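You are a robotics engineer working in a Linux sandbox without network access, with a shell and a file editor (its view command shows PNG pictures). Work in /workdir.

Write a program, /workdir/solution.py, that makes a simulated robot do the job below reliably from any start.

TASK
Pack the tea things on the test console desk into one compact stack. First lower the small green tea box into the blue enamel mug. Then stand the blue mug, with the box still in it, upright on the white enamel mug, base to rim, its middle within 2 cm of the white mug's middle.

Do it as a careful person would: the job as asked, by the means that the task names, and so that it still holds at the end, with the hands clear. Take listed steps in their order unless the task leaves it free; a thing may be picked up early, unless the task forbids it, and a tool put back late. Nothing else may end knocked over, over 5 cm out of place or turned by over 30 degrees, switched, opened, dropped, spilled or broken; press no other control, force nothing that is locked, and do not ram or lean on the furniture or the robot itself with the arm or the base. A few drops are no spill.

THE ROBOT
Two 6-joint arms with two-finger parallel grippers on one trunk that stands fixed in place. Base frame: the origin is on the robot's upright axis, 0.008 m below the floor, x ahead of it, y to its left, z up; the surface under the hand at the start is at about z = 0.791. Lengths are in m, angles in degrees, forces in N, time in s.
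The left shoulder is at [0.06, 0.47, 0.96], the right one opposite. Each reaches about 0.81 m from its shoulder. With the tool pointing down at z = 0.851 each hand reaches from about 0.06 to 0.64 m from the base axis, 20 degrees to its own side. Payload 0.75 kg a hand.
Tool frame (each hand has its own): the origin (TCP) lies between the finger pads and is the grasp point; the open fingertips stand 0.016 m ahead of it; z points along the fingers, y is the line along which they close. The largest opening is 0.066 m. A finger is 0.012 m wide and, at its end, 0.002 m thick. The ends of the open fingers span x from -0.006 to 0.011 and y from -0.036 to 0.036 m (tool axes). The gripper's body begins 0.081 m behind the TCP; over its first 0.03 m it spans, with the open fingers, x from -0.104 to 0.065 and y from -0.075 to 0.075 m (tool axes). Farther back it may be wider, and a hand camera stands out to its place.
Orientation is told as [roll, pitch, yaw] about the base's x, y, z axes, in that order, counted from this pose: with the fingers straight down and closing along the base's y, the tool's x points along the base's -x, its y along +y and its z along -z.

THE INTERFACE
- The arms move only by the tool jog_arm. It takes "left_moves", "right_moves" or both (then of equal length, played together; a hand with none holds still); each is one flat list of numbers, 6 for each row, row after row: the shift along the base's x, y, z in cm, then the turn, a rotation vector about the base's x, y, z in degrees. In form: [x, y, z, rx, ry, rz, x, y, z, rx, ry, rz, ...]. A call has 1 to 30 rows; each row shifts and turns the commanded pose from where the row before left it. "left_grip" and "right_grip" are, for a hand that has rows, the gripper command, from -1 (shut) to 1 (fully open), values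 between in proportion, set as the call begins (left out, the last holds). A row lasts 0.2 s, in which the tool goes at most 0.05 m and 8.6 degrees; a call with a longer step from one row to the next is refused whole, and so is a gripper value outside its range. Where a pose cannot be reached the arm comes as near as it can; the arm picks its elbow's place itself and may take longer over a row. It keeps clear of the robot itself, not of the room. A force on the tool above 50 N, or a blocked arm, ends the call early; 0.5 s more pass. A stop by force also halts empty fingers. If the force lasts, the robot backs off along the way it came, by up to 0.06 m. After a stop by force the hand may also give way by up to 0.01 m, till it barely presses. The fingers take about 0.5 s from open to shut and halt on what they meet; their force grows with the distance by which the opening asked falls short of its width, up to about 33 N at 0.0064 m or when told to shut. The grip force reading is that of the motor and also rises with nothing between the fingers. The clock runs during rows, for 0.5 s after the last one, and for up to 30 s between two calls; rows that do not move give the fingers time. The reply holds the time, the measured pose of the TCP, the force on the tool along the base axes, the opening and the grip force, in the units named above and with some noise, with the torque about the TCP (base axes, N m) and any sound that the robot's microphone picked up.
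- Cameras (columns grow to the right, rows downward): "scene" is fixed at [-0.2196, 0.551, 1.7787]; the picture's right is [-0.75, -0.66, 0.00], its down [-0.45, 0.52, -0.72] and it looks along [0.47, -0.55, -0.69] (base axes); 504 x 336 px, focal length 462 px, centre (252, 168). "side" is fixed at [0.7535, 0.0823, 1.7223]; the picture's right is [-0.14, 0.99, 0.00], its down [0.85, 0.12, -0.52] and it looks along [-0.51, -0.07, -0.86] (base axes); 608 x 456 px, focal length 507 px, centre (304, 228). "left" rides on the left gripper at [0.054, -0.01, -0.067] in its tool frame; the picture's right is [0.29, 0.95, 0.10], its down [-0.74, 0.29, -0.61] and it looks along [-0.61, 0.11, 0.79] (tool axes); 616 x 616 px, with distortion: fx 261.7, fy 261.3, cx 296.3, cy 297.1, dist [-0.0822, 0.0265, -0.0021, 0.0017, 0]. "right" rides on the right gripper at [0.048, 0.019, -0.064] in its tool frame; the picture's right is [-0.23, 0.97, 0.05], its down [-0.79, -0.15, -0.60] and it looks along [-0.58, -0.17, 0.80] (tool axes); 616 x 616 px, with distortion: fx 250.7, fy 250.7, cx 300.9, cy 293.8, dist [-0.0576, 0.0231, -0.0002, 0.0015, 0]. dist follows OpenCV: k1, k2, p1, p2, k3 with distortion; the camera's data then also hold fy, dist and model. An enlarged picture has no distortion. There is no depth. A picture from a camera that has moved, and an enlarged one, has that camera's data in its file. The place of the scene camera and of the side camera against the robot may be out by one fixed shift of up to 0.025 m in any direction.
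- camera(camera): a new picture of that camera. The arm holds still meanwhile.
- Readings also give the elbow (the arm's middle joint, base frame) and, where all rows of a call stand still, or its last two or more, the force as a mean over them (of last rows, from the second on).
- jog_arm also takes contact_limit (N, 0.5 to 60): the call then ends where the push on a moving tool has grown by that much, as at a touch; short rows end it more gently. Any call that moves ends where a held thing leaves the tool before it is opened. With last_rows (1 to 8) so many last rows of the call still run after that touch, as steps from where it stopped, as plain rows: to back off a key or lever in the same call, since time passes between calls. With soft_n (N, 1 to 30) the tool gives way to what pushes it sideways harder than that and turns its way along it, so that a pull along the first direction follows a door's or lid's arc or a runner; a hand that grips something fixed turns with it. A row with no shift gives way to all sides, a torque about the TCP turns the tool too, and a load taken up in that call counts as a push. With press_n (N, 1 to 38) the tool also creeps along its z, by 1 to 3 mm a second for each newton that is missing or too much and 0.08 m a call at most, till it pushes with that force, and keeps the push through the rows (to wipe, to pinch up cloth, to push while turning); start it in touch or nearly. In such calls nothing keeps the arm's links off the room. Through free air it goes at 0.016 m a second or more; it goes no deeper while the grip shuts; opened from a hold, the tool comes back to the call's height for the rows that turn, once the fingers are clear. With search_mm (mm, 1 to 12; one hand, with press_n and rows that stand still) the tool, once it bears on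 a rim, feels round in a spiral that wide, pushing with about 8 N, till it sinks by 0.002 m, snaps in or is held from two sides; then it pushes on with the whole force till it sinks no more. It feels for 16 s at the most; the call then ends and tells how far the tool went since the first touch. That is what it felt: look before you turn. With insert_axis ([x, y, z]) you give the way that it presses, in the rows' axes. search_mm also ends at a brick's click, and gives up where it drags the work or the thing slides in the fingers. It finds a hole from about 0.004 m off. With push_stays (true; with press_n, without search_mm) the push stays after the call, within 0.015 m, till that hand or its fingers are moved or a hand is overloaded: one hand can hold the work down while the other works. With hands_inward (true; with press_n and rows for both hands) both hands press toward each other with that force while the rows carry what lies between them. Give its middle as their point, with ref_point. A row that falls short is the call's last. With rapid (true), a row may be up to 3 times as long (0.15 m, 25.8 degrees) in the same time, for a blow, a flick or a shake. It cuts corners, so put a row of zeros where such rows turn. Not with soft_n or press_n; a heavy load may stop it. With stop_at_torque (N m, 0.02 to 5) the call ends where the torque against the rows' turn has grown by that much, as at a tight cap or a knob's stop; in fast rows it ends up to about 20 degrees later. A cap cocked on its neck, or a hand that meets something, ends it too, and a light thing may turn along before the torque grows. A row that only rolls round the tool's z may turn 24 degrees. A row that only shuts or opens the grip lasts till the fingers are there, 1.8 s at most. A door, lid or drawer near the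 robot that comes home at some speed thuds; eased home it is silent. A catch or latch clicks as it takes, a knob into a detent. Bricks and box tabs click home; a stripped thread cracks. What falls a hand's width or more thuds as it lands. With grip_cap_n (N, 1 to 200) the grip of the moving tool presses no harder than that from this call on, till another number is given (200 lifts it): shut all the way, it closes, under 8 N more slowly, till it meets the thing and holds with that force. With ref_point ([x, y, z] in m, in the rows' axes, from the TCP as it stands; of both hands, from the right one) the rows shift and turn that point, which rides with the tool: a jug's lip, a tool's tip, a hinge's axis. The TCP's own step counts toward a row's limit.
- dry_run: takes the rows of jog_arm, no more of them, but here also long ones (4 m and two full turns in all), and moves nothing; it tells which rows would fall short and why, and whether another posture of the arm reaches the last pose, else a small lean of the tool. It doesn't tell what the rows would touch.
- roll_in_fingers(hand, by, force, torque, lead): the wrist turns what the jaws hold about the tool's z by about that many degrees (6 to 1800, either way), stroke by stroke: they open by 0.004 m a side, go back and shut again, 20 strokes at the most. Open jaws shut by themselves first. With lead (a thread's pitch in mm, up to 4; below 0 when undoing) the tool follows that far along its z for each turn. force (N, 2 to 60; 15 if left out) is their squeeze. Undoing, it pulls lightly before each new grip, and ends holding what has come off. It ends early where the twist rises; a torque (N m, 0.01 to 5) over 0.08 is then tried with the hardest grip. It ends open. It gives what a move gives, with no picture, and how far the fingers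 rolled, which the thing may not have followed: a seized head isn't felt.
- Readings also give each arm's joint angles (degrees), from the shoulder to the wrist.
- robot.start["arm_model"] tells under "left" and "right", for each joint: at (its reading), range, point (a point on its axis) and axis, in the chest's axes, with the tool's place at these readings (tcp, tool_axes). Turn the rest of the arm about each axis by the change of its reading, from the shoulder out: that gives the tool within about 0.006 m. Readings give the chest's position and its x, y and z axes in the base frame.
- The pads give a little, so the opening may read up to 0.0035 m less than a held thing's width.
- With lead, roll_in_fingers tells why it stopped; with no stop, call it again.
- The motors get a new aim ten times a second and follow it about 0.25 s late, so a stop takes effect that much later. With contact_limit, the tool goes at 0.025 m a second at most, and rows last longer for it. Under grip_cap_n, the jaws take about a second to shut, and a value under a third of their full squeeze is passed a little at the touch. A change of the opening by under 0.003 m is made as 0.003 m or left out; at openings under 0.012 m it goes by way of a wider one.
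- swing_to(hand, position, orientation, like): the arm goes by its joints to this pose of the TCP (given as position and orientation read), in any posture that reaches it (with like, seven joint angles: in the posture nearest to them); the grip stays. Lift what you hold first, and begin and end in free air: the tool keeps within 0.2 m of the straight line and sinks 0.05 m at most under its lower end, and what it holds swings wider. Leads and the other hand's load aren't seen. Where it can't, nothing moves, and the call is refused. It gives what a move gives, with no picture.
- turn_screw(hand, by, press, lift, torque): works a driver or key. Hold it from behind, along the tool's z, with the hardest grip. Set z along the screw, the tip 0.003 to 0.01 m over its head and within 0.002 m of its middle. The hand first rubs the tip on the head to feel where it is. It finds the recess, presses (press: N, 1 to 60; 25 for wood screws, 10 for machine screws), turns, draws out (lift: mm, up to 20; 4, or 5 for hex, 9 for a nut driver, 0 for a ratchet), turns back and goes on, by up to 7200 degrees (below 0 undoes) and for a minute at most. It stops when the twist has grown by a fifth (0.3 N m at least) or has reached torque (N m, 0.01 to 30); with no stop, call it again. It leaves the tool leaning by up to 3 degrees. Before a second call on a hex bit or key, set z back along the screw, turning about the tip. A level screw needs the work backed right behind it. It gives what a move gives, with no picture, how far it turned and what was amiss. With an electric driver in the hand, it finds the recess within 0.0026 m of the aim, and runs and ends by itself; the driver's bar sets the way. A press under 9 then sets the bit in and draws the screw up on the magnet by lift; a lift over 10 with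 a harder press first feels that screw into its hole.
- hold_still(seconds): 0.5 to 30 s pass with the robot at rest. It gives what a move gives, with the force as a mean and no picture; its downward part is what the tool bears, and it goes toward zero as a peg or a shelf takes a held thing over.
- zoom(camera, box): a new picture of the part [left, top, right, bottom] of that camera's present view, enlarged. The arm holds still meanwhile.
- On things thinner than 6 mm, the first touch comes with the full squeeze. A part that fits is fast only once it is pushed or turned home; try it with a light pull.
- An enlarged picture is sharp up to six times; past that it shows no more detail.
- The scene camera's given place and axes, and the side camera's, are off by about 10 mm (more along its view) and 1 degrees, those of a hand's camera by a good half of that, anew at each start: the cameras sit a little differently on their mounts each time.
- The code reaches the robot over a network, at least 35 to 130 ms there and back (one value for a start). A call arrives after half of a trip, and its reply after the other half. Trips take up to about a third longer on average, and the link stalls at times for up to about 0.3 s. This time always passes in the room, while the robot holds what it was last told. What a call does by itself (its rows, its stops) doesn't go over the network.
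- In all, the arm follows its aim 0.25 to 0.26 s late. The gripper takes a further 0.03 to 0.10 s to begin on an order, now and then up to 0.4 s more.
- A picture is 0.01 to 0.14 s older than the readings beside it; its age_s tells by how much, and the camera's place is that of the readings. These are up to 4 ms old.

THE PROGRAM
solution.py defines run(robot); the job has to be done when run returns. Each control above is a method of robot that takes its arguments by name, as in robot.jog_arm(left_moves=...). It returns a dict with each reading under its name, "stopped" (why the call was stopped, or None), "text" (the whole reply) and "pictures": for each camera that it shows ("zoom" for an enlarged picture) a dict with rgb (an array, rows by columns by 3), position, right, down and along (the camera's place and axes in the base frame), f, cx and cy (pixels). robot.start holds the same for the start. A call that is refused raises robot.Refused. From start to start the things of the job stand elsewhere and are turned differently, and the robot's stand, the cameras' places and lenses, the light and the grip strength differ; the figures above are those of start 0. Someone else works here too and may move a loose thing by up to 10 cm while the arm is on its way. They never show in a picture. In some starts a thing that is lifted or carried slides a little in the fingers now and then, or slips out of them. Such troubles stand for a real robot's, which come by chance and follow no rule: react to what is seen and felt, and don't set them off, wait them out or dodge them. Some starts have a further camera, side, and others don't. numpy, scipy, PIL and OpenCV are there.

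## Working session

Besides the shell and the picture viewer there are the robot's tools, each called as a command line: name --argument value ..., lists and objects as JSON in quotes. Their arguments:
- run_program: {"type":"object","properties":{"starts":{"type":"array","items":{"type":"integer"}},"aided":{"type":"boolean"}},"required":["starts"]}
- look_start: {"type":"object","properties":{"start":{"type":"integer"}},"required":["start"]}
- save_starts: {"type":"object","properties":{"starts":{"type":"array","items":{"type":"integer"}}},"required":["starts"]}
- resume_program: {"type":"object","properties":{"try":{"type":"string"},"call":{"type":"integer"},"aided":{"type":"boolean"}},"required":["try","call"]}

Start 0 reads:
time: 0.0
left_position: [0.3607, 0.2108, 1.0616]
left_orientation: [0.5, 0.6, -0.1]
left_contact_force: [0.5, -0.5, 0.4]
left_ft_torque: [0.01, -0.04, 0.0]
left_gripper_width: 0.0659
left_grip_force: 0.0
left_joint angles: [40.7, 7.8, 0.0, 79.8, 0.1, 93.1, 40.6]
left_elbow: [0.136, 0.405, 1.2491]
right_position: [0.3667, -0.6672, 1.0474]
right_orientation: [1.1, 1.9, 0.0]
right_contact_force: [-0.5, 0.7, -0.3]
right_ft_torque: [0.0, -0.04, -0.01]
right_gripper_width: 0.0659
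right_grip_force: 0.0
right_joint angles: [-32.7, 2.5, 0.0, 89.5, -0.2, 90.3, -32.7]
right_elbow: [0.1212, -0.509, 1.2571]
chest position: [0.0001, -0.0, 0.96]
chest axes: [[1.0, 0.0, 0.0], [0.0, 1.0, 0.0], [0.0, 0.0, 1.0]]
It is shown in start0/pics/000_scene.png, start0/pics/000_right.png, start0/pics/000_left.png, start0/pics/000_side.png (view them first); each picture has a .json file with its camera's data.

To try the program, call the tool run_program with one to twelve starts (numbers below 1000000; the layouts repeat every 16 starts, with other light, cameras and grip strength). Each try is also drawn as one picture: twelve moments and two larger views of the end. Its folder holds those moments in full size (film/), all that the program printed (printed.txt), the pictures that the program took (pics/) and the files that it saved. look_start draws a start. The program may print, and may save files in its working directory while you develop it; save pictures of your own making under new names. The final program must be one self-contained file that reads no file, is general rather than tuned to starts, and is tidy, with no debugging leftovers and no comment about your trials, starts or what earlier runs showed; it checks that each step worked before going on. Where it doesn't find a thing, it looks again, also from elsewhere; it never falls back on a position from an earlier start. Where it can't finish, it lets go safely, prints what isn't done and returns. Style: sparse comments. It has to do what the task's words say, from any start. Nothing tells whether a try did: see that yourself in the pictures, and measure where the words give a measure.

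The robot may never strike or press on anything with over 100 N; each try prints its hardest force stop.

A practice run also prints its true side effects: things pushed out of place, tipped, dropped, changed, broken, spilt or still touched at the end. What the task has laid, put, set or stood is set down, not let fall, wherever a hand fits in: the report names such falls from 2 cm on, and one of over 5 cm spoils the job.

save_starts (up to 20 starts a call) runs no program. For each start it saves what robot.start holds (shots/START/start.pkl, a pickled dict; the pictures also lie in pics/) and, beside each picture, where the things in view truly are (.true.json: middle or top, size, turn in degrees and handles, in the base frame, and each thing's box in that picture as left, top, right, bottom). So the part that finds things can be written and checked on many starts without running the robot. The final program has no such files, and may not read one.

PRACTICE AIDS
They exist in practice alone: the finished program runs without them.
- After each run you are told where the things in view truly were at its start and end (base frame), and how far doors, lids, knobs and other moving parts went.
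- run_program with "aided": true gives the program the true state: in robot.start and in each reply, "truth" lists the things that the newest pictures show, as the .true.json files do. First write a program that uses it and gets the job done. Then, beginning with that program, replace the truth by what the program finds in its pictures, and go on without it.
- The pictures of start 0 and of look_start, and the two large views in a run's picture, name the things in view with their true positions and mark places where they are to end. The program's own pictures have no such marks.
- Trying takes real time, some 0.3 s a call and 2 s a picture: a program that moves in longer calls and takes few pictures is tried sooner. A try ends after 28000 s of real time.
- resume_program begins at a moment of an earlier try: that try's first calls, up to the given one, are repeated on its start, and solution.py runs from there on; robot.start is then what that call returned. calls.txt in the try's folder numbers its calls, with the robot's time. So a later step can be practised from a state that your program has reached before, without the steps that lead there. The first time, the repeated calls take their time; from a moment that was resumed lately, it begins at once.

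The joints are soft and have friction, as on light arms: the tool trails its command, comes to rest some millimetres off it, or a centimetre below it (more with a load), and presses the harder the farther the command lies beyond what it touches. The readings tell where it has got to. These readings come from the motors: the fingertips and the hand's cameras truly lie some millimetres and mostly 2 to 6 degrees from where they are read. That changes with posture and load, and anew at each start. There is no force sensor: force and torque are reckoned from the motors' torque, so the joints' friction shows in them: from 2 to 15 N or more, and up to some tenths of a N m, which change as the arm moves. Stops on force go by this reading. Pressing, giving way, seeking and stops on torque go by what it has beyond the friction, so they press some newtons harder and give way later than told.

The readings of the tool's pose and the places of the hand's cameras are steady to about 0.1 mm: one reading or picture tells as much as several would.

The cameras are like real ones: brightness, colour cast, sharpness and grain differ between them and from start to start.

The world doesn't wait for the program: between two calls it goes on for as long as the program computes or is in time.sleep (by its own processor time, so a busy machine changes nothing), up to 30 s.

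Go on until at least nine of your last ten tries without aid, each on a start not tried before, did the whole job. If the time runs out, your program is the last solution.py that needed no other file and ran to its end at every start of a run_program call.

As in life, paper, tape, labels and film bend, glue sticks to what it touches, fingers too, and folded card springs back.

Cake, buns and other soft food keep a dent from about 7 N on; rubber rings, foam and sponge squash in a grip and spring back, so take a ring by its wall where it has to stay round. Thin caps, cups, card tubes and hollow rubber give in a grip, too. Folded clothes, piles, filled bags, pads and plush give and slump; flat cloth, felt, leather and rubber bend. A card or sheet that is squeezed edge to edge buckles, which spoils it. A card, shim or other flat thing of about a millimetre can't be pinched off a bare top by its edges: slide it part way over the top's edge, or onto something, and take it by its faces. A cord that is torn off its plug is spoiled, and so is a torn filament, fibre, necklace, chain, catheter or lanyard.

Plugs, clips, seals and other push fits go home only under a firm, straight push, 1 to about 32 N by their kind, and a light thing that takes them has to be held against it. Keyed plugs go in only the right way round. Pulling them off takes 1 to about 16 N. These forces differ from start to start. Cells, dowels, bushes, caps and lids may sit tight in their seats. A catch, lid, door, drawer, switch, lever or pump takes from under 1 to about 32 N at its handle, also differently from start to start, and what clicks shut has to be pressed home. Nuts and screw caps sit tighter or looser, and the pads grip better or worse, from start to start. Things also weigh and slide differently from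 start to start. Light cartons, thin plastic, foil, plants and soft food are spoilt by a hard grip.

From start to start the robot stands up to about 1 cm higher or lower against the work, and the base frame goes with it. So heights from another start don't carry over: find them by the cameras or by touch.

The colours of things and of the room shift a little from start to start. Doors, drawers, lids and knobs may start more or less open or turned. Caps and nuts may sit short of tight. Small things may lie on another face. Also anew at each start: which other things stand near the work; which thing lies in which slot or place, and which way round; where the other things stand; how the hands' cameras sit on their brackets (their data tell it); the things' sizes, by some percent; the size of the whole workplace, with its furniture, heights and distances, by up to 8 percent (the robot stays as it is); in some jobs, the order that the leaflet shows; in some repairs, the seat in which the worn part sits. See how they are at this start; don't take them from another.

```bash
cd /workdir; ls -laR . | head -50; cat start0/pics/*.json; nproc; free -g; python3 -c "import cv2,scipy,numpy;print(cv2.__version__,scipy.__version__,numpy.__version__)"
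```

```text
.:
total 16
drwxr-xr-x  4 agent agent 4096 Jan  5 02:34 .
drwxr-xr-x 22 root  root  4096 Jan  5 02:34 ..
drwxr-xr-x  2 agent agent 4096 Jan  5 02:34 pics
drwxr-xr-x  3 agent agent 4096 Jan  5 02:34 start0

./pics:
total 8
drwxr-xr-x 2 agent agent 4096 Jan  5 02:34 .
drwxr-xr-x 4 agent agent 4096 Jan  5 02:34 ..

./start0:
total 12
drwxr-xr-x 3 agent agent 4096 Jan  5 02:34 .
drwxr-xr-x 4 agent agent 4096 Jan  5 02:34 ..
drwxr-xr-x 2 agent agent 4096 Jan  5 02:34 pics

./start0/pics:
total 1716
drwxr-xr-x 2 agent agent   4096 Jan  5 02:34 .
drwxr-xr-x 3 agent agent   4096 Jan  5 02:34 ..
-rw-r--r-- 1 agent agent    277 Jan  1  1970 000_left.json
-rw-r--r-- 1 agent agent 478677 Jan  1  1970 000_left.png
-rw-r--r-- 1 agent agent    277 Jan  1  1970 000_right.json
-rw-r--r-- 1 agent agent 515177 Jan  1  1970 000_right.png
-rw-r--r-- 1 agent agent    197 Jan  1  1970 000_scene.json
-rw-r--r-- 1 agent agent 280607 Jan  1  1970 000_scene.png
-rw-r--r-- 1 agent agent    198 Jan  1  1970 000_side.json
-rw-r--r-- 1 agent agent 450633 Jan  1  1970 000_side.png
{"position": [0.3075, 0.2008, 1.129], "right": [-0.2891, 0.9533, -0.0871], "down": [0.7453, 0.2813, 0.6044], "along": [0.6007, 0.1098, -0.7919], "f": 261.7, "cx": 296.3, "cy": 297.1, "fy": 261.3, "dist": [-0.0822, 0.0265, -0.0021, 0.0017, 0], "model": "radial", "age_s": 0.081}{"position": [0.3213, -0.6491, 1.114], "right": [0.2254, 0.9735, -0.04], "down": [0.8058, -0.1633, 0.5692], "along": [0.5476, -0.1605, -0.8212], "f": 250.7, "cx": 300.9, "cy": 293.8, "fy": 250.7, "dist": [-0.0576, 0.0231, -0.0002, 0.0015, 0], "model": "radial", "age_s": 0.065}{"position": [-0.2196, 0.551, 1.7787], "right": [-0.7547, -0.6561, 0.0], "down": [-0.4526, 0.5206, -0.724], "along": [0.475, -0.5464, -0.6898], "f": 461.6, "cx": 252.0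, "cy": 168.0, "age_s": 0.084}{"position": [0.7535, 0.0823, 1.7223], "right": [-0.1361, 0.9907, 0.0], "down": [0.8482, 0.1165, -0.5168], "along": [-0.5119, -0.0703, -0.8561], "f": 506.9, "cx": 304.0, "cy": 228.0, "age_s": 0.073}2
               total        used        free      shared  buff/cache   available
Mem:               3           0           3           0           0           3
Swap:              0           0           0
4.12.0 1.16.1 2.3.5
```

View /workdir/start0/pics/000_scene.png

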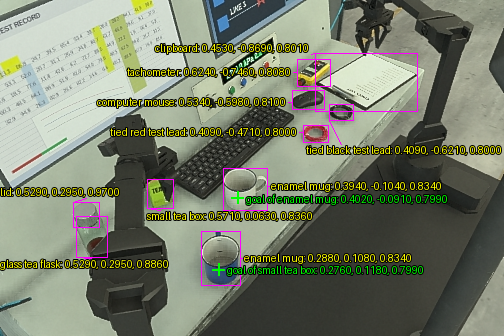

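View /workdir/start0/pics/000_right.png

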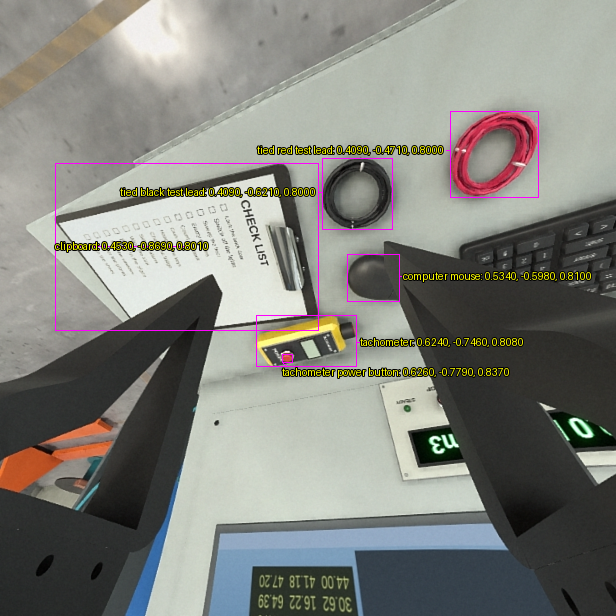

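View /workdir/start0/pics/000_left.png

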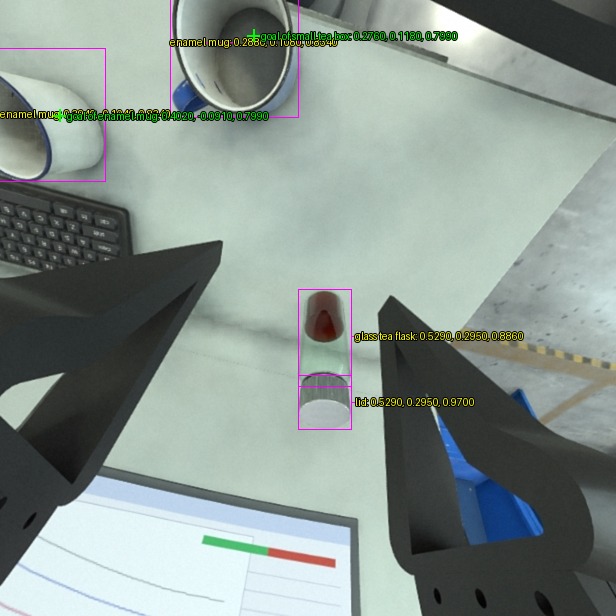

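View /workdir/start0/pics/000_side.png

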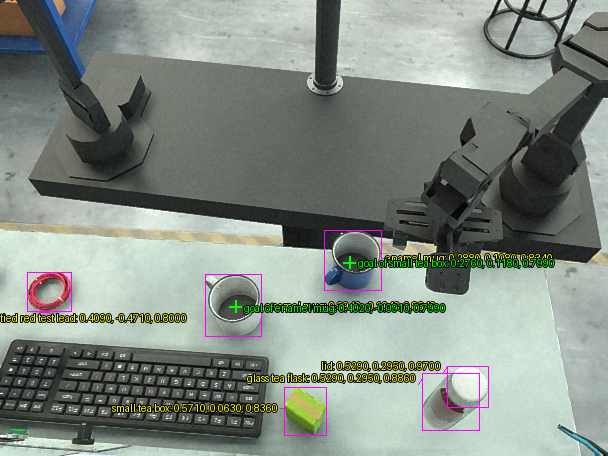

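save_starts --starts '[0,1,2,3,4,5,6,7,8,9,10,11,12,13,14,15,16,17,18,19]'

```text
shots/0: start.pkl, pics/000_scene.true.json, pics/000_right.true.json, pics/000_left.true.json, pics/000_side.true.json
shots/1: start.pkl, pics/000_scene.true.json, pics/000_right.true.json, pics/000_left.true.json, pics/000_side.true.json
shots/2: start.pkl, pics/000_scene.true.json, pics/000_right.true.json, pics/000_left.true.json, pics/000_side.true.json
shots/3: start.pkl, pics/000_scene.true.json, pics/000_right.true.json, pics/000_left.true.json, pics/000_side.true.json
shots/4: start.pkl, pics/000_scene.true.json, pics/000_right.true.json, pics/000_left.true.json, pics/000_side.true.json
shots/5: start.pkl, pics/000_scene.true.json, pics/000_right.true.json, pics/000_left.true.json, pics/000_side.true.json
shots/6: start.pkl, pics/000_scene.true.json, pics/000_right.true.json, pics/000_left.true.json, pics/000_side.true.json
shots/7: start.pkl, pics/000_scene.true.json, pics/000_right.true.json, pics/000_left.true.json, pics/000_side.true.json
shots/8: start.pkl, pics/000_scene.true.json, pics/000_right.true.json, pics/000_left.true.json, pics/000_side.true.json
shots/9: start.pkl, pics/000_scene.true.json, pics/000_right.true.json, pics/000_left.true.json, pics/000_side.true.json
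shots/10: start.pkl, pics/000_scene.true.json, pics/000_right.true.json, pics/000_left.true.json, pics/000_side.true.json
shots/11: start.pkl, pics/000_scene.true.json, pics/000_right.true.json, pics/000_left.true.json, pics/000_side.true.json
shots/12: start.pkl, pics/000_scene.true.json, pics/000_right.true.json, pics/000_left.true.json, pics/000_side.true.json
shots/13: start.pkl, pics/000_scene.true.json, pics/000_right.true.json, pics/000_left.true.json, pics/000_side.true.json
shots/14: start.pkl, pics/000_scene.true.json, pics/000_right.true.json, pics/000_left.true.json, pics/000_side.true.json
shots/15: start.pkl, pics/000_scene.true.json, pics/000_right.true.json, pics/000_left.true.json, pics/000_side.true.json
shots/16: start.pkl, pics/000_scene.true.json, pics/000_right.true.json, pics/000_left.true.json, pics/000_side.true.json
shots/17: start.pkl, pics/000_scene.true.json, pics/000_right.true.json, pics/000_left.true.json, pics/000_side.true.json
shots/18: start.pkl, pics/000_scene.true.json, pics/000_right.true.json, pics/000_left.true.json, pics/000_side.true.json
shots/19: start.pkl, pics/000_scene.true.json, pics/000_right.true.json, pics/000_left.true.json, pics/000_side.true.json
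```

```bash
cd /workdir; ls -R shots/0; cat shots/0/pics/000_scene.true.json; echo; python3 -c "
import pickle
d=pickle.load(open('shots/0/start.pkl','rb'))
for k,v in d.items():
    if k=='pictures':
        for c,p in v.items(): print(c,{a:(b if a!='rgb' else b.shape) for a,b in p.items()})
    else: print(k,v)
"
```

```text
shots/0:
pics
start.pkl

shots/0/pics:
000_left.json
000_left.png
000_left.true.json
000_right.json
000_right.png
000_right.true.json
000_scene.json
000_scene.png
000_scene.true.json
000_side.json
000_side.png
000_side.true.json
{"time_s": 0.0, "things": [{"name": "small tea box", "centre": [0.571, 0.063, 0.836], "size": [0.058, 0.037, 0.089], "yaw": -115.0, "tilt": 0, "foot_top_z": [0.791, 0.881], "box": [147, 179, 173, 208]}, {"name": "enamel mug", "centre": [0.288, 0.108, 0.834], "size": [0.124, 0.09, 0.084], "yaw": -41.0, "tilt": 0, "foot_top_z": [0.791, 0.876], "handles": [[0.334, 0.069, 0.845]], "box": [201, 231, 240, 285]}, {"name": "enamel mug", "centre": [0.394, -0.104, 0.834], "size": [0.124, 0.09, 0.084], "yaw": -123.0, "tilt": 0, "foot_top_z": [0.791, 0.876], "handles": [[0.361, -0.154, 0.845]], "box": [223, 168, 267, 210]}, {"name": "lid", "centre": [0.529, 0.295, 0.97], "size": [0.051, 0.051, 0.03], "yaw": -69.0, "tilt": 0, "foot_top_z": [0.955, 0.985], "box": [73, 202, 99, 227]}, {"name": "tied black test lead", "centre": [0.409, -0.621, 0.8], "size": [0.08, 0.08, 0.017], "yaw": -20.0, "tilt": 0, "foot_top_z": [0.791, 0.808], "box": [329, 104, 353, 120]}, {"name": "glass tea flask", "centre": [0.529, 0.295, 0.886], "size": [0.061, 0.061, 0.19], "yaw": -69.0, "tilt": 0, "foot_top_z": [0.791, 0.981], "box": [76, 216, 107, 257]}, {"name": "computer mouse", "centre": [0.534, -0.598, 0.81], "size": [0.067, 0.119, 0.037], "yaw": -28.0, "tilt":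 0, "foot_top_z": [0.791, 0.829], "box": [292, 90, 324, 109]}, {"name": "tied red test lead", "centre": [0.409, -0.471, 0.8], "size": [0.08, 0.08, 0.017], "yaw": 63.0, "tilt": 180, "foot_top_z": [0.791, 0.808], "box": [303, 125, 328, 142]}, {"name": "clipboard", "centre": [0.453, -0.869, 0.801], "size": [0.24, 0.336, 0.019], "yaw": -6.0, "tilt": 0, "foot_top_z": [0.791, 0.81], "box": [315, 53, 417, 111]}, {"name": "tachometer power button", "centre": [0.626, -0.779, 0.837], "moves": "slides", "axis": [0.0, 0.0, -1.0], "now": -0.0, "shut_open": [0.0, 0.004]}, {"name": "tachometer", "centre": [0.624, -0.746, 0.808], "size": [0.065, 0.168, 0.034], "yaw": 4.0, "tilt": 0, "foot_top_z": [0.791, 0.825], "box": [297, 59, 330, 86]}]}
stopped None
text time: 0.0
left_position: [0.3607, 0.2108, 1.0616]
left_orientation: [0.5, 0.6, -0.1]
left_contact_force: [0.5, -0.5, 0.4]
left_ft_torque: [0.01, -0.04, 0.0]
left_gripper_width: 0.0659
left_grip_force: 0.0
left_joint angles: [40.7, 7.8, 0.0, 79.8, 0.1, 93.1, 40.6]
left_elbow: [0.136, 0.405, 1.2491]
right_position: [0.3667, -0.6672, 1.0474]
right_orientation: [1.1, 1.9, 0.0]
right_contact_force: [-0.5, 0.7, -0.3]
right_ft_torque: [0.0, -0.04, -0.01]
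right_gripper_width: 0.0659
right_grip_force: 0.0
right_joint angles: [-32.7, 2.5, 0.0, 89.5, -0.2, 90.3, -32.7]
right_elbow: [0.1212, -0.509, 1.2571]
chest position: [0.0001, -0.0, 0.96]
chest axes: [[1.0, 0.0, 0.0], [0.0, 1.0, 0.0], [0.0, 0.0, 1.0]]
time 0.0
left_position [0.3607, 0.2108, 1.0616]
left_orientation [0.5, 0.6, -0.1]
left_contact_force [0.5, -0.5, 0.4]
left_ft_torque [0.01, -0.04, 0.0]
left_gripper_width 0.0659
left_grip_force 0.0
left_joint angles [40.7, 7.8, 0.0, 79.8, 0.1, 93.1, 40.6]
left_elbow [0.136, 0.405, 1.2491]
right_position [0.3667, -0.6672, 1.0474]
right_orientation [1.1, 1.9, 0.0]
right_contact_force [-0.5, 0.7, -0.3]
right_ft_torque [0.0, -0.04, -0.01]
right_gripper_width 0.0659
right_grip_force 0.0
right_joint angles [-32.7, 2.5, 0.0, 89.5, -0.2, 90.3, -32.7]
right_elbow [0.1212, -0.509, 1.2571]
chest position [0.0001, -0.0, 0.96]
chest axes [[1.0, 0.0, 0.0], [0.0, 1.0, 0.0], [0.0, 0.0, 1.0]]
scene {'position': array([-0.2196,  0.551 ,  1.7787]), 'right': array([-0.7547, -0.6561,  0.    ]), 'down': array([-0.4526,  0.5206, -0.724 ]), 'along': array([ 0.475 , -0.5464, -0.6898]), 'f': 461.6, 'cx': 252.0, 'cy': 168.0, 'age_s': 0.084, 'rgb': (336, 504, 3)}
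right {'position': array([ 0.3213, -0.6491,  1.114 ]), 'right': array([ 0.2254,  0.9735, -0.04  ]), 'down': array([ 0.8058, -0.1633,  0.5692]), 'along': array([ 0.5476, -0.1605, -0.8212]), 'f': 250.7, 'cx': 300.9, 'cy': 293.8, 'fy': 250.7, 'dist': array([-0.0576,  0.0231, -0.0002,  0.0015,  0.    ]), 'model': 'radial', 'age_s': 0.065, 'rgb': (616, 616, 3)}
left {'position': array([0.3075, 0.2008, 1.129 ]), 'right': array([-0.2891,  0.9533, -0.0871]), 'down': array([0.7453, 0.2813, 0.6044]), 'along': array([ 0.6007,  0.1098, -0.7919]), 'f': 261.7, 'cx': 296.3, 'cy': 297.1, 'fy': 261.3, 'dist': array([-0.0822,  0.0265, -0.0021,  0.0017,  0.    ]), 'model': 'radial', 'age_s': 0.081, 'rgb': (616, 616, 3)}
side {'position': array([0.7535, 0.0823, 1.7223]), 'right': array([-0.1361,  0.9907,  0.    ]), 'down': array([ 0.8482,  0.1165, -0.5168]), 'along': array([-0.5119, -0.0703, -0.8561]), 'f': 506.9, 'cx': 304.0, 'cy': 228.0, 'age_s': 0.073, 'rgb': (456, 608, 3)}
arm_model {'left': {'at': [40.69, 7.83, 0.0, 79.84, 0.09, 93.14, 40.6], 'range': [[-175.0, 175.0], [-104.0, 70.0], [0.0, 0.0], [2.0, 178.0], [-175.0, 175.0], [-105.0, 126.0], [-175.0, 175.0]], 'point': [[0.06, 0.47, -0.048], [0.06, 0.47, 0.0], [0.06, 0.47, 0.0], [0.1357, 0.4049, 0.2891], [0.2872, 0.2746, 0.2972], [0.363, 0.2095, 0.3013], [0.3618, 0.2103, 0.1966]], 'axis': [[0.0, 0.0, -1.0], [0.652, 0.7582, 0.0], [0.0, 0.0, 0.0], [0.652, 0.7582, 0.0], [-0.7576, 0.6515, -0.0407], [0.652, 0.7582, -0.0016], [0.0117, -0.0079, 0.9999]], 'slides': [False, False, False, False, False, False, False], 'tcp': [0.3607, 0.211, 0.1016], 'tool_axes': [[-0.9999, 0.0009, 0.0109], [0.001, 1.0, 0.0079], [-0.0109, 0.0079, -0.9999]]}, 'right': {'at': [-32.65, 2.48, 0.0, 89.48, -0.18, 90.28, -32.68], 'range': [[-175.0, 175.0], [-104.0, 70.0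], [0.0, 0.0], [2.0, 178.0], [-175.0, 175.0], [-105.0, 126.0], [-175.0, 175.0]], 'point': [[0.06, -0.47, -0.0481], [0.06, -0.47, 0.0], [0.06, -0.47, 0.0], [0.121, -0.5091, 0.2971], [0.2893, -0.617, 0.2903], [0.3735, -0.6709, 0.2869], [0.3698, -0.6689, 0.1822]], 'axis': [[0.0, 0.0, 1.0], [0.5396, 0.842, 0.0], [0.0, 0.0, 0.0], [0.5396, 0.842, 0.0], [0.8415, -0.5392, -0.0343], [0.5395, 0.842, -0.0031], [-0.0347, 0.0185, -0.9992]], 'slides': [False, False, False, False, False, False, False], 'tcp': [0.3666, -0.6672, 0.0873], 'tool_axes': [[-0.9994, 0.0, 0.0339], [0.0006, 0.9998, 0.0185], [-0.0339, 0.0185, -0.9993]]}}
```

```bash
cd /workdir; cat > summ.py <<'E'
import pickle,json,glob,sys,numpy as np
for s in sorted(int(p.split('/')[1]) for p in glob.glob('shots/*')):
    d=pickle.load(open(f'shots/{s}/start.pkl','rb'))
    T={}
    for f in glob.glob(f'shots/{s}/pics/*.true.json'):
        for t in json.load(open(f))['things']:
            T[(t['name'],tuple(t['centre']))]=t
    print('==',s,list(d['pictures']),'L',d['left_position'],'R',d['right_position'],'scene',d['pictures']['scene']['position'], d['chest position'], d['arm_model']['left']['point'][1])
    for k,t in sorted(T.items()):
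        if 'mug' in k[0] or 'tea box' in k[0]:
            print('   ',t['name'],t['centre'],t['size'],t['yaw'],t['tilt'],t['foot_top_z'])
    print('    others:',[(k[0],k[1][:2],t['foot_top_z'][1]) for k,t in sorted(T.items()) if not('mug' in k[0] or 'tea box' in k[0]) and 'size' in t])
E
python3 summ.py
python3 -c "
from PIL import Image
import os
for cam,(w,h) in (('scene',(504,336)),('side',(608,456))):
  for part in range(2):
    M=Image.new('RGB',(w*3,h*3))
    for i in range(9):
        f=f'shots/{i+part*9}/pics/000_{cam}.png'
        if os.path.exists(f): M.paste(Image.open(f),(w*(i%3),h*(i//3)))
    M.save(f'/tmp/{cam}{part}.png')
"
```

```text
== 0 ['scene', 'right', 'left', 'side'] L [0.3607, 0.2108, 1.0616] R [0.3667, -0.6672, 1.0474] scene [-0.2196  0.551   1.7787] [0.0001, -0.0, 0.96] [0.06, 0.47, 0.0]
    enamel mug [0.288, 0.108, 0.834] [0.124, 0.09, 0.084] -41.0 0 [0.791, 0.876]
    enamel mug [0.394, -0.104, 0.834] [0.124, 0.09, 0.084] -123.0 0 [0.791, 0.876]
    small tea box [0.571, 0.063, 0.836] [0.058, 0.037, 0.089] -115.0 0 [0.791, 0.881]
    others: [('clipboard', (0.453, -0.869), 0.81), ('computer mouse', (0.534, -0.598), 0.829), ('glass tea flask', (0.529, 0.295), 0.981), ('lid', (0.529, 0.295), 0.985), ('tachometer', (0.624, -0.746), 0.825), ('tied black test lead', (0.409, -0.621), 0.808), ('tied red test lead', (0.409, -0.471), 0.808)]
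== 1 ['scene', 'right', 'left', 'side'] L [0.3047, 0.1816, 1.1005] R [0.2853, -0.0538, 1.0752] scene [0.6858 0.482  1.4167] [0.0, -0.0, 0.9599] [0.06, 0.47, 0.0]
    enamel mug [0.344, -0.174, 0.848] [0.126, 0.092, 0.086] -79.0 0 [0.805, 0.89]
    enamel mug [0.406, 0.116, 0.848] [0.126, 0.092, 0.086] -49.0 0 [0.805, 0.89]
    small tea box [0.56, 0.062, 0.85] [0.059, 0.037, 0.091] -93.0 0 [0.805, 0.896]
    others: [('glass tea flask', (0.591, 0.323), 1.001), ('keyboard', (0.537, -0.233), 0.831), ('lid', (0.591, 0.323), 1.004)]
== 2 ['scene', 'right', 'left', 'side'] L [0.3864, 0.1596, 0.9645] R [0.3392, -0.0998, 1.0225] scene [-0.0726 -0.3621  1.4975] [-0.0001, 0.0, 0.9602] [0.06, 0.47, 0.0]
    enamel mug [0.267, 0.041, 0.742] [0.111, 0.081, 0.075] -53.0 0 [0.704, 0.779]
    enamel mug [0.268, -0.205, 0.742] [0.111, 0.081, 0.075] 19.0 0 [0.704, 0.779]
    small tea box [0.459, 0.099, 0.744] [0.052, 0.033, 0.08] 169.0 0 [0.704, 0.784]
    others: [('glass tea flask', (0.419, 0.261), 0.89), ('keyboard', (0.43, -0.233), 0.729), ('lid', (0.419, 0.261), 0.894)]
== 3 ['scene', 'right', 'left', 'side'] L [0.3242, 0.1423, 1.0152] R [0.3233, -0.1447, 1.0268] scene [0.6289 0.4448 1.2995] [0.0, -0.0001, 0.9599] [0.06, 0.47, 0.0]
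    enamel mug [0.295, -0.13, 0.737] [0.111, 0.081, 0.075] -155.0 0 [0.7, 0.775]
    enamel mug [0.326, 0.02, 0.737] [0.111, 0.081, 0.075] -46.0 0 [0.7, 0.775]
    small tea box [0.494, 0.059, 0.74] [0.052, 0.033, 0.08] 142.0 0 [0.7, 0.78]
    others: [('glass tea flask', (0.521, 0.25), 0.888), ('keyboard', (0.49, -0.238), 0.723), ('lid', (0.521, 0.25), 0.891), ('tied red test lead', (0.366, -0.462), 0.715)]
== 4 ['scene', 'right', 'left', 'side'] L [0.2845, 0.2117, 1.1149] R [0.2856, -0.0504, 1.0629] scene [0.479  0.6006 1.4351] [0.0, -0.0002, 0.96] [0.06, 0.47, 0.0]
    enamel mug [0.343, -0.143, 0.835] [0.127, 0.092, 0.086] 44.0 0 [0.792, 0.878]
    enamel mug [0.383, 0.12, 0.835] [0.127, 0.092, 0.086] -42.0 0 [0.792, 0.878]
    small tea box [0.525, 0.205, 0.837] [0.059, 0.038, 0.091] -68.0 0 [0.792, 0.883]
    others: [('glass tea flask', (0.466, 0.323), 0.987), ('keyboard', (0.522, -0.235), 0.821), ('lid', (0.466, 0.323), 0.991)]
== 5 ['scene', 'right', 'left', 'side'] L [0.2733, 0.0985, 1.0684] R [0.3957, -0.4693, 1.0368] scene [0.4719 0.3191 1.5313] [0.0001, 0.0001, 0.9599] [0.06, 0.47, 0.0]
    enamel mug [0.221, -0.324, 0.77] [0.115, 0.084, 0.078] -92.0 0 [0.731, 0.809]
    enamel mug [0.296, 0.08, 0.77] [0.115, 0.084, 0.078] -46.0 0 [0.731, 0.809]
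    small tea box [0.449, -0.05, 0.773] [0.054, 0.034, 0.083] -158.0 0 [0.731, 0.814]
    others: [('computer mouse', (0.301, -0.736), 0.768), ('glass tea flask', (0.429, 0.19), 0.91), ('keyboard', (0.38, -0.304), 0.758), ('lid', (0.429, 0.19), 0.913), ('tied red test lead', (0.145, -0.596), 0.748)]
== 6 ['scene', 'right', 'left', 'side'] L [0.3118, 0.169, 1.0786] R [0.2828, -0.0633, 1.0585] scene [-0.1093  0.2278  1.5295] [0.0, 0.0, 0.9601] [0.06, 0.47, 0.0]
    enamel mug [0.256, 0.087, 0.766] [0.114, 0.083, 0.077] -29.0 0 [0.727, 0.804]
    enamel mug [0.29, -0.26, 0.766] [0.114, 0.083, 0.077] 77.0 0 [0.727, 0.804]
    small tea box [0.376, 0.123, 0.768] [0.053, 0.034, 0.082] 160.0 0 [0.727, 0.809]
    others: [('glass tea flask', (0.448, 0.24), 0.899), ('keyboard', (0.435, -0.252), 0.753), ('lid', (0.448, 0.24), 0.902)]
== 7 ['scene', 'right', 'left', 'side'] L [0.2896, 0.2041, 1.1303] R [0.2835, -0.0625, 1.0758] scene [ 0.6901 -0.197   1.6106] [0.0001, -0.0, 0.9601] [0.06, 0.47, 0.0]
    enamel mug [0.329, 0.148, 0.849] [0.127, 0.092, 0.086] -58.0 0 [0.806, 0.892]
    enamel mug [0.361, -0.175, 0.849] [0.127, 0.092, 0.086] 178.0 0 [0.806, 0.892]
    small tea box [0.47, 0.191, 0.851] [0.059, 0.038, 0.091] -179.0 0 [0.806, 0.897]
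    others: [('four hundred kilopascal pressure transmitter', (0.608, 0.295), 0.897), ('glass tea flask', (0.48, 0.39), 1.018), ('keyboard', (0.52, -0.169), 0.834), ('lid', (0.48, 0.39), 1.022)]
== 8 ['scene', 'right', 'left', 'side'] L [0.3327, 0.2534, 1.0398] R [0.3518, -0.0403, 1.0032] scene [-0.0422  0.3108  1.5655] [-0.0002, 0.0001, 0.9601] [0.06, 0.47, 0.0]
    enamel mug [0.284, 0.11, 0.756] [0.115, 0.083, 0.078] -32.0 0 [0.717, 0.794]
    enamel mug [0.301, -0.248, 0.756] [0.115, 0.083, 0.078] -20.0 0 [0.717, 0.794]
    small tea box [0.544, 0.218, 0.758] [0.053, 0.034, 0.083] 130.0 0 [0.717, 0.799]
    others: [('glass tea flask', (0.45, 0.266), 0.892), ('keyboard', (0.453, -0.228), 0.741), ('lid', (0.45, 0.266), 0.895)]
== 9 ['scene', 'right', 'left', 'side'] L [0.3221, 0.1486, 1.0436] R [0.3144, -0.1635, 1.069] scene [ 0.6728 -0.304   1.5758] [-0.0, -0.0001, 0.96] [0.06, 0.47, 0.0]
    enamel mug [0.361, -0.155, 0.816] [0.124, 0.09, 0.084] 101.0 0 [0.774, 0.858]
    enamel mug [0.423, 0.028, 0.816] [0.124, 0.09, 0.084] -60.0 0 [0.774, 0.858]
    small tea box [0.566, -0.065, 0.818] [0.058, 0.037, 0.089] 141.0 0 [0.774, 0.863]
    others: [('glass tea flask', (0.561, 0.155), 0.975), ('keyboard', (0.516, -0.375), 0.803), ('lid', (0.561, 0.155), 0.979)]
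== 10 ['scene', 'right', 'left', 'side'] L [0.3651, 0.2036, 1.0044] R [0.2738, -0.0963, 1.0725] scene [ 0.9459 -0.1068  1.4395] [0.0001, 0.0001, 0.9598] [0.06, 0.47, 0.0]
    enamel mug [0.325, 0.065, 0.721] [0.109, 0.079, 0.074] 5.0 0 [0.684, 0.758]
    enamel mug [0.598, -0.163, 0.721] [0.109, 0.079, 0.074] -128.0 0 [0.684, 0.758]
    small tea box [0.431, 0.21, 0.724] [0.051, 0.032, 0.078] 13.0 0 [0.684, 0.763]
    others: [('glass tea flask', (0.387, 0.306), 0.864), ('lid', (0.387, 0.306), 0.868)]
== 11 ['scene', 'right', 'left', 'side'] L [0.3319, 0.7129, 1.0571] R [0.3106, -0.1705, 1.07] scene [-0.2908 -0.4884  1.5493] [-0.0002, -0.0001, 0.9601] [0.06, 0.47, 0.0]
    enamel mug [0.276, -0.332, 0.841] [0.127, 0.092, 0.086] -67.0 0 [0.798, 0.884]
    enamel mug [0.348, 0.055, 0.841] [0.127, 0.092, 0.086] -53.0 0 [0.798, 0.884]
    small tea box [0.485, 0.084, 0.844] [0.059, 0.038, 0.091] -75.0 0 [0.798, 0.89]
    others: [('keyboard', (0.537, -0.336), 0.824), ('lid', (0.534, 0.212), 1.016)]
== 12 ['scene', 'right', 'left', 'side'] L [0.3261, 0.1391, 1.0303] R [0.419, -0.2586, 1.0067] scene [-0.0158 -0.4595  1.4172] [-0.0002, -0.0001, 0.9601] [0.06, 0.47, 0.0]
    enamel mug [0.245, -0.158, 0.745] [0.112, 0.082, 0.076] 170.0 0 [0.707, 0.783]
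    enamel mug [0.363, 0.024, 0.745] [0.112, 0.082, 0.076] -35.0 0 [0.707, 0.783]
    small tea box [0.475, -0.029, 0.747] [0.052, 0.033, 0.081] 108.0 0 [0.707, 0.788]
    others: [('glass tea flask', (0.476, 0.202), 0.879), ('keyboard', (0.422, -0.297), 0.732), ('lid', (0.476, 0.202), 0.882), ('tied red test lead', (0.239, -0.552), 0.723)]
== 13 ['scene', 'right', 'left', 'side'] L [0.3324, 0.122, 1.0107] R [0.3174, -0.1575, 1.0377] scene [ 0.9519 -0.0029  1.4936] [0.0001, 0.0001, 0.9599] [0.06, 0.47, 0.0]
    enamel mug [0.418, -0.063, 0.735] [0.11, 0.08, 0.075] 3.0 0 [0.698, 0.773]
    enamel mug [0.614, -0.26, 0.735] [0.11, 0.08, 0.075] -58.0 0 [0.698, 0.773]
    small tea box [0.419, 0.131, 0.738] [0.051, 0.033, 0.079] 103.0 0 [0.698, 0.777]
    others: [('glass tea flask', (0.365, 0.214), 0.87), ('lid', (0.365, 0.214), 0.873)]
== 14 ['scene', 'right', 'left', 'side'] L [0.3033, 0.7419, 1.06] R [0.274, -0.0947, 1.0706] scene [-0.1057  1.0303  1.9398] [-0.0001, 0.0001, 0.9599] [0.06, 0.47, 0.0]
    enamel mug [0.321, -0.116, 0.843] [0.125, 0.091, 0.085] -174.0 0 [0.801, 0.886]
    enamel mug [0.334, 0.049, 0.843] [0.125, 0.091, 0.085] -44.0 0 [0.801, 0.886]
    small tea box [0.534, 0.107, 0.846] [0.058, 0.037, 0.09] -109.0 0 [0.801, 0.891]
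    others: [('keyboard', (0.55, -0.186), 0.829), ('tied red test lead', (0.357, -0.329), 0.817)]
== 15 ['scene', 'right', 'left', 'side'] L [0.3822, 0.3487, 1.0575] R [0.3528, -0.0263, 1.0008] scene [-0.093   0.4489  1.474 ] [0.0, -0.0, 0.9601] [0.06, 0.47, 0.0]
    enamel mug [0.298, -0.045, 0.745] [0.111, 0.081, 0.075] -163.0 0 [0.708, 0.783]
    enamel mug [0.338, 0.186, 0.745] [0.111, 0.081, 0.075] -44.0 0 [0.708, 0.783]
    small tea box [0.434, 0.141, 0.748] [0.052, 0.033, 0.08] -2.0 0 [0.708, 0.788]
    others: [('glass tea flask', (0.424, 0.349), 0.876), ('keyboard', (0.473, -0.168), 0.733), ('lid', (0.424, 0.349), 0.879)]
== 16 ['scene', 'right', 'left', 'side'] L [0.3115, 0.1685, 1.0616] R [0.2827, -0.0652, 1.0608] scene [-0.352   0.7632  2.114 ] [0.0, -0.0001, 0.96] [0.06, 0.47, 0.0]
    enamel mug [0.288, 0.108, 0.834] [0.124, 0.09, 0.084] -41.0 0 [0.791, 0.876]
    enamel mug [0.394, -0.104, 0.834] [0.124, 0.09, 0.084] -123.0 0 [0.791, 0.876]
    small tea box [0.571, 0.063, 0.836] [0.058, 0.037, 0.089] -115.0 0 [0.791, 0.881]
    others: [('glass tea flask', (0.529, 0.295), 0.981), ('keyboard', (0.566, -0.251), 0.82), ('lid', (0.529, 0.295), 0.985)]
== 17 ['scene', 'right', 'left', 'side'] L [0.3046, 0.1811, 1.0765] R [0.2785, -0.0813, 1.0756] scene [ 0.4817 -0.8561  1.6978] [0.0001, -0.0001, 0.9598] [0.06, 0.47, 0.0]
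    enamel mug [0.344, -0.174, 0.848] [0.126, 0.092, 0.086] -79.0 0 [0.805, 0.89]
    enamel mug [0.406, 0.116, 0.848] [0.126, 0.092, 0.086] -49.0 0 [0.805, 0.89]
    small tea box [0.56, 0.061, 0.85] [0.059, 0.037, 0.091] -93.0 0 [0.805, 0.896]
    others: [('glass tea flask', (0.591, 0.322), 1.001), ('keyboard', (0.537, -0.234), 0.831), ('lid', (0.591, 0.322), 1.004)]
== 18 ['scene', 'right', 'left', 'side'] L [0.3873, 0.1579, 0.9643] R [0.328, -0.1339, 1.0544] scene [-0.1804  0.5057  1.7328] [0.0001, -0.0, 0.9601] [0.06, 0.47, 0.0]
    enamel mug [0.267, 0.041, 0.742] [0.111, 0.081, 0.075] -53.0 0 [0.704, 0.779]
    enamel mug [0.268, -0.205, 0.742] [0.111, 0.081, 0.075] 19.0 0 [0.704, 0.779]
    small tea box [0.459, 0.099, 0.744] [0.052, 0.033, 0.08] 169.0 0 [0.704, 0.784]
    others: [('glass tea flask', (0.419, 0.261), 0.89), ('keyboard', (0.43, -0.233), 0.729), ('lid', (0.419, 0.261), 0.894)]
== 19 ['scene', 'right', 'left', 'side'] L [0.3232, 0.145, 1.0043] R [0.3241, -0.1435, 1.0506] scene [0.8666 0.6552 1.4611] [-0.0, 0.0001, 0.96] [0.06, 0.47, 0.0]
    enamel mug [0.295, -0.13, 0.737] [0.111, 0.081, 0.075] -155.0 0 [0.7, 0.775]
    enamel mug [0.326, 0.02, 0.737] [0.111, 0.081, 0.075] -46.0 0 [0.7, 0.775]
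    small tea box [0.494, 0.059, 0.74] [0.052, 0.033, 0.08] 142.0 0 [0.7, 0.78]
    others: [('glass tea flask', (0.521, 0.25), 0.888), ('keyboard', (0.49, -0.238), 0.723), ('lid', (0.521, 0.25), 0.891)]
```

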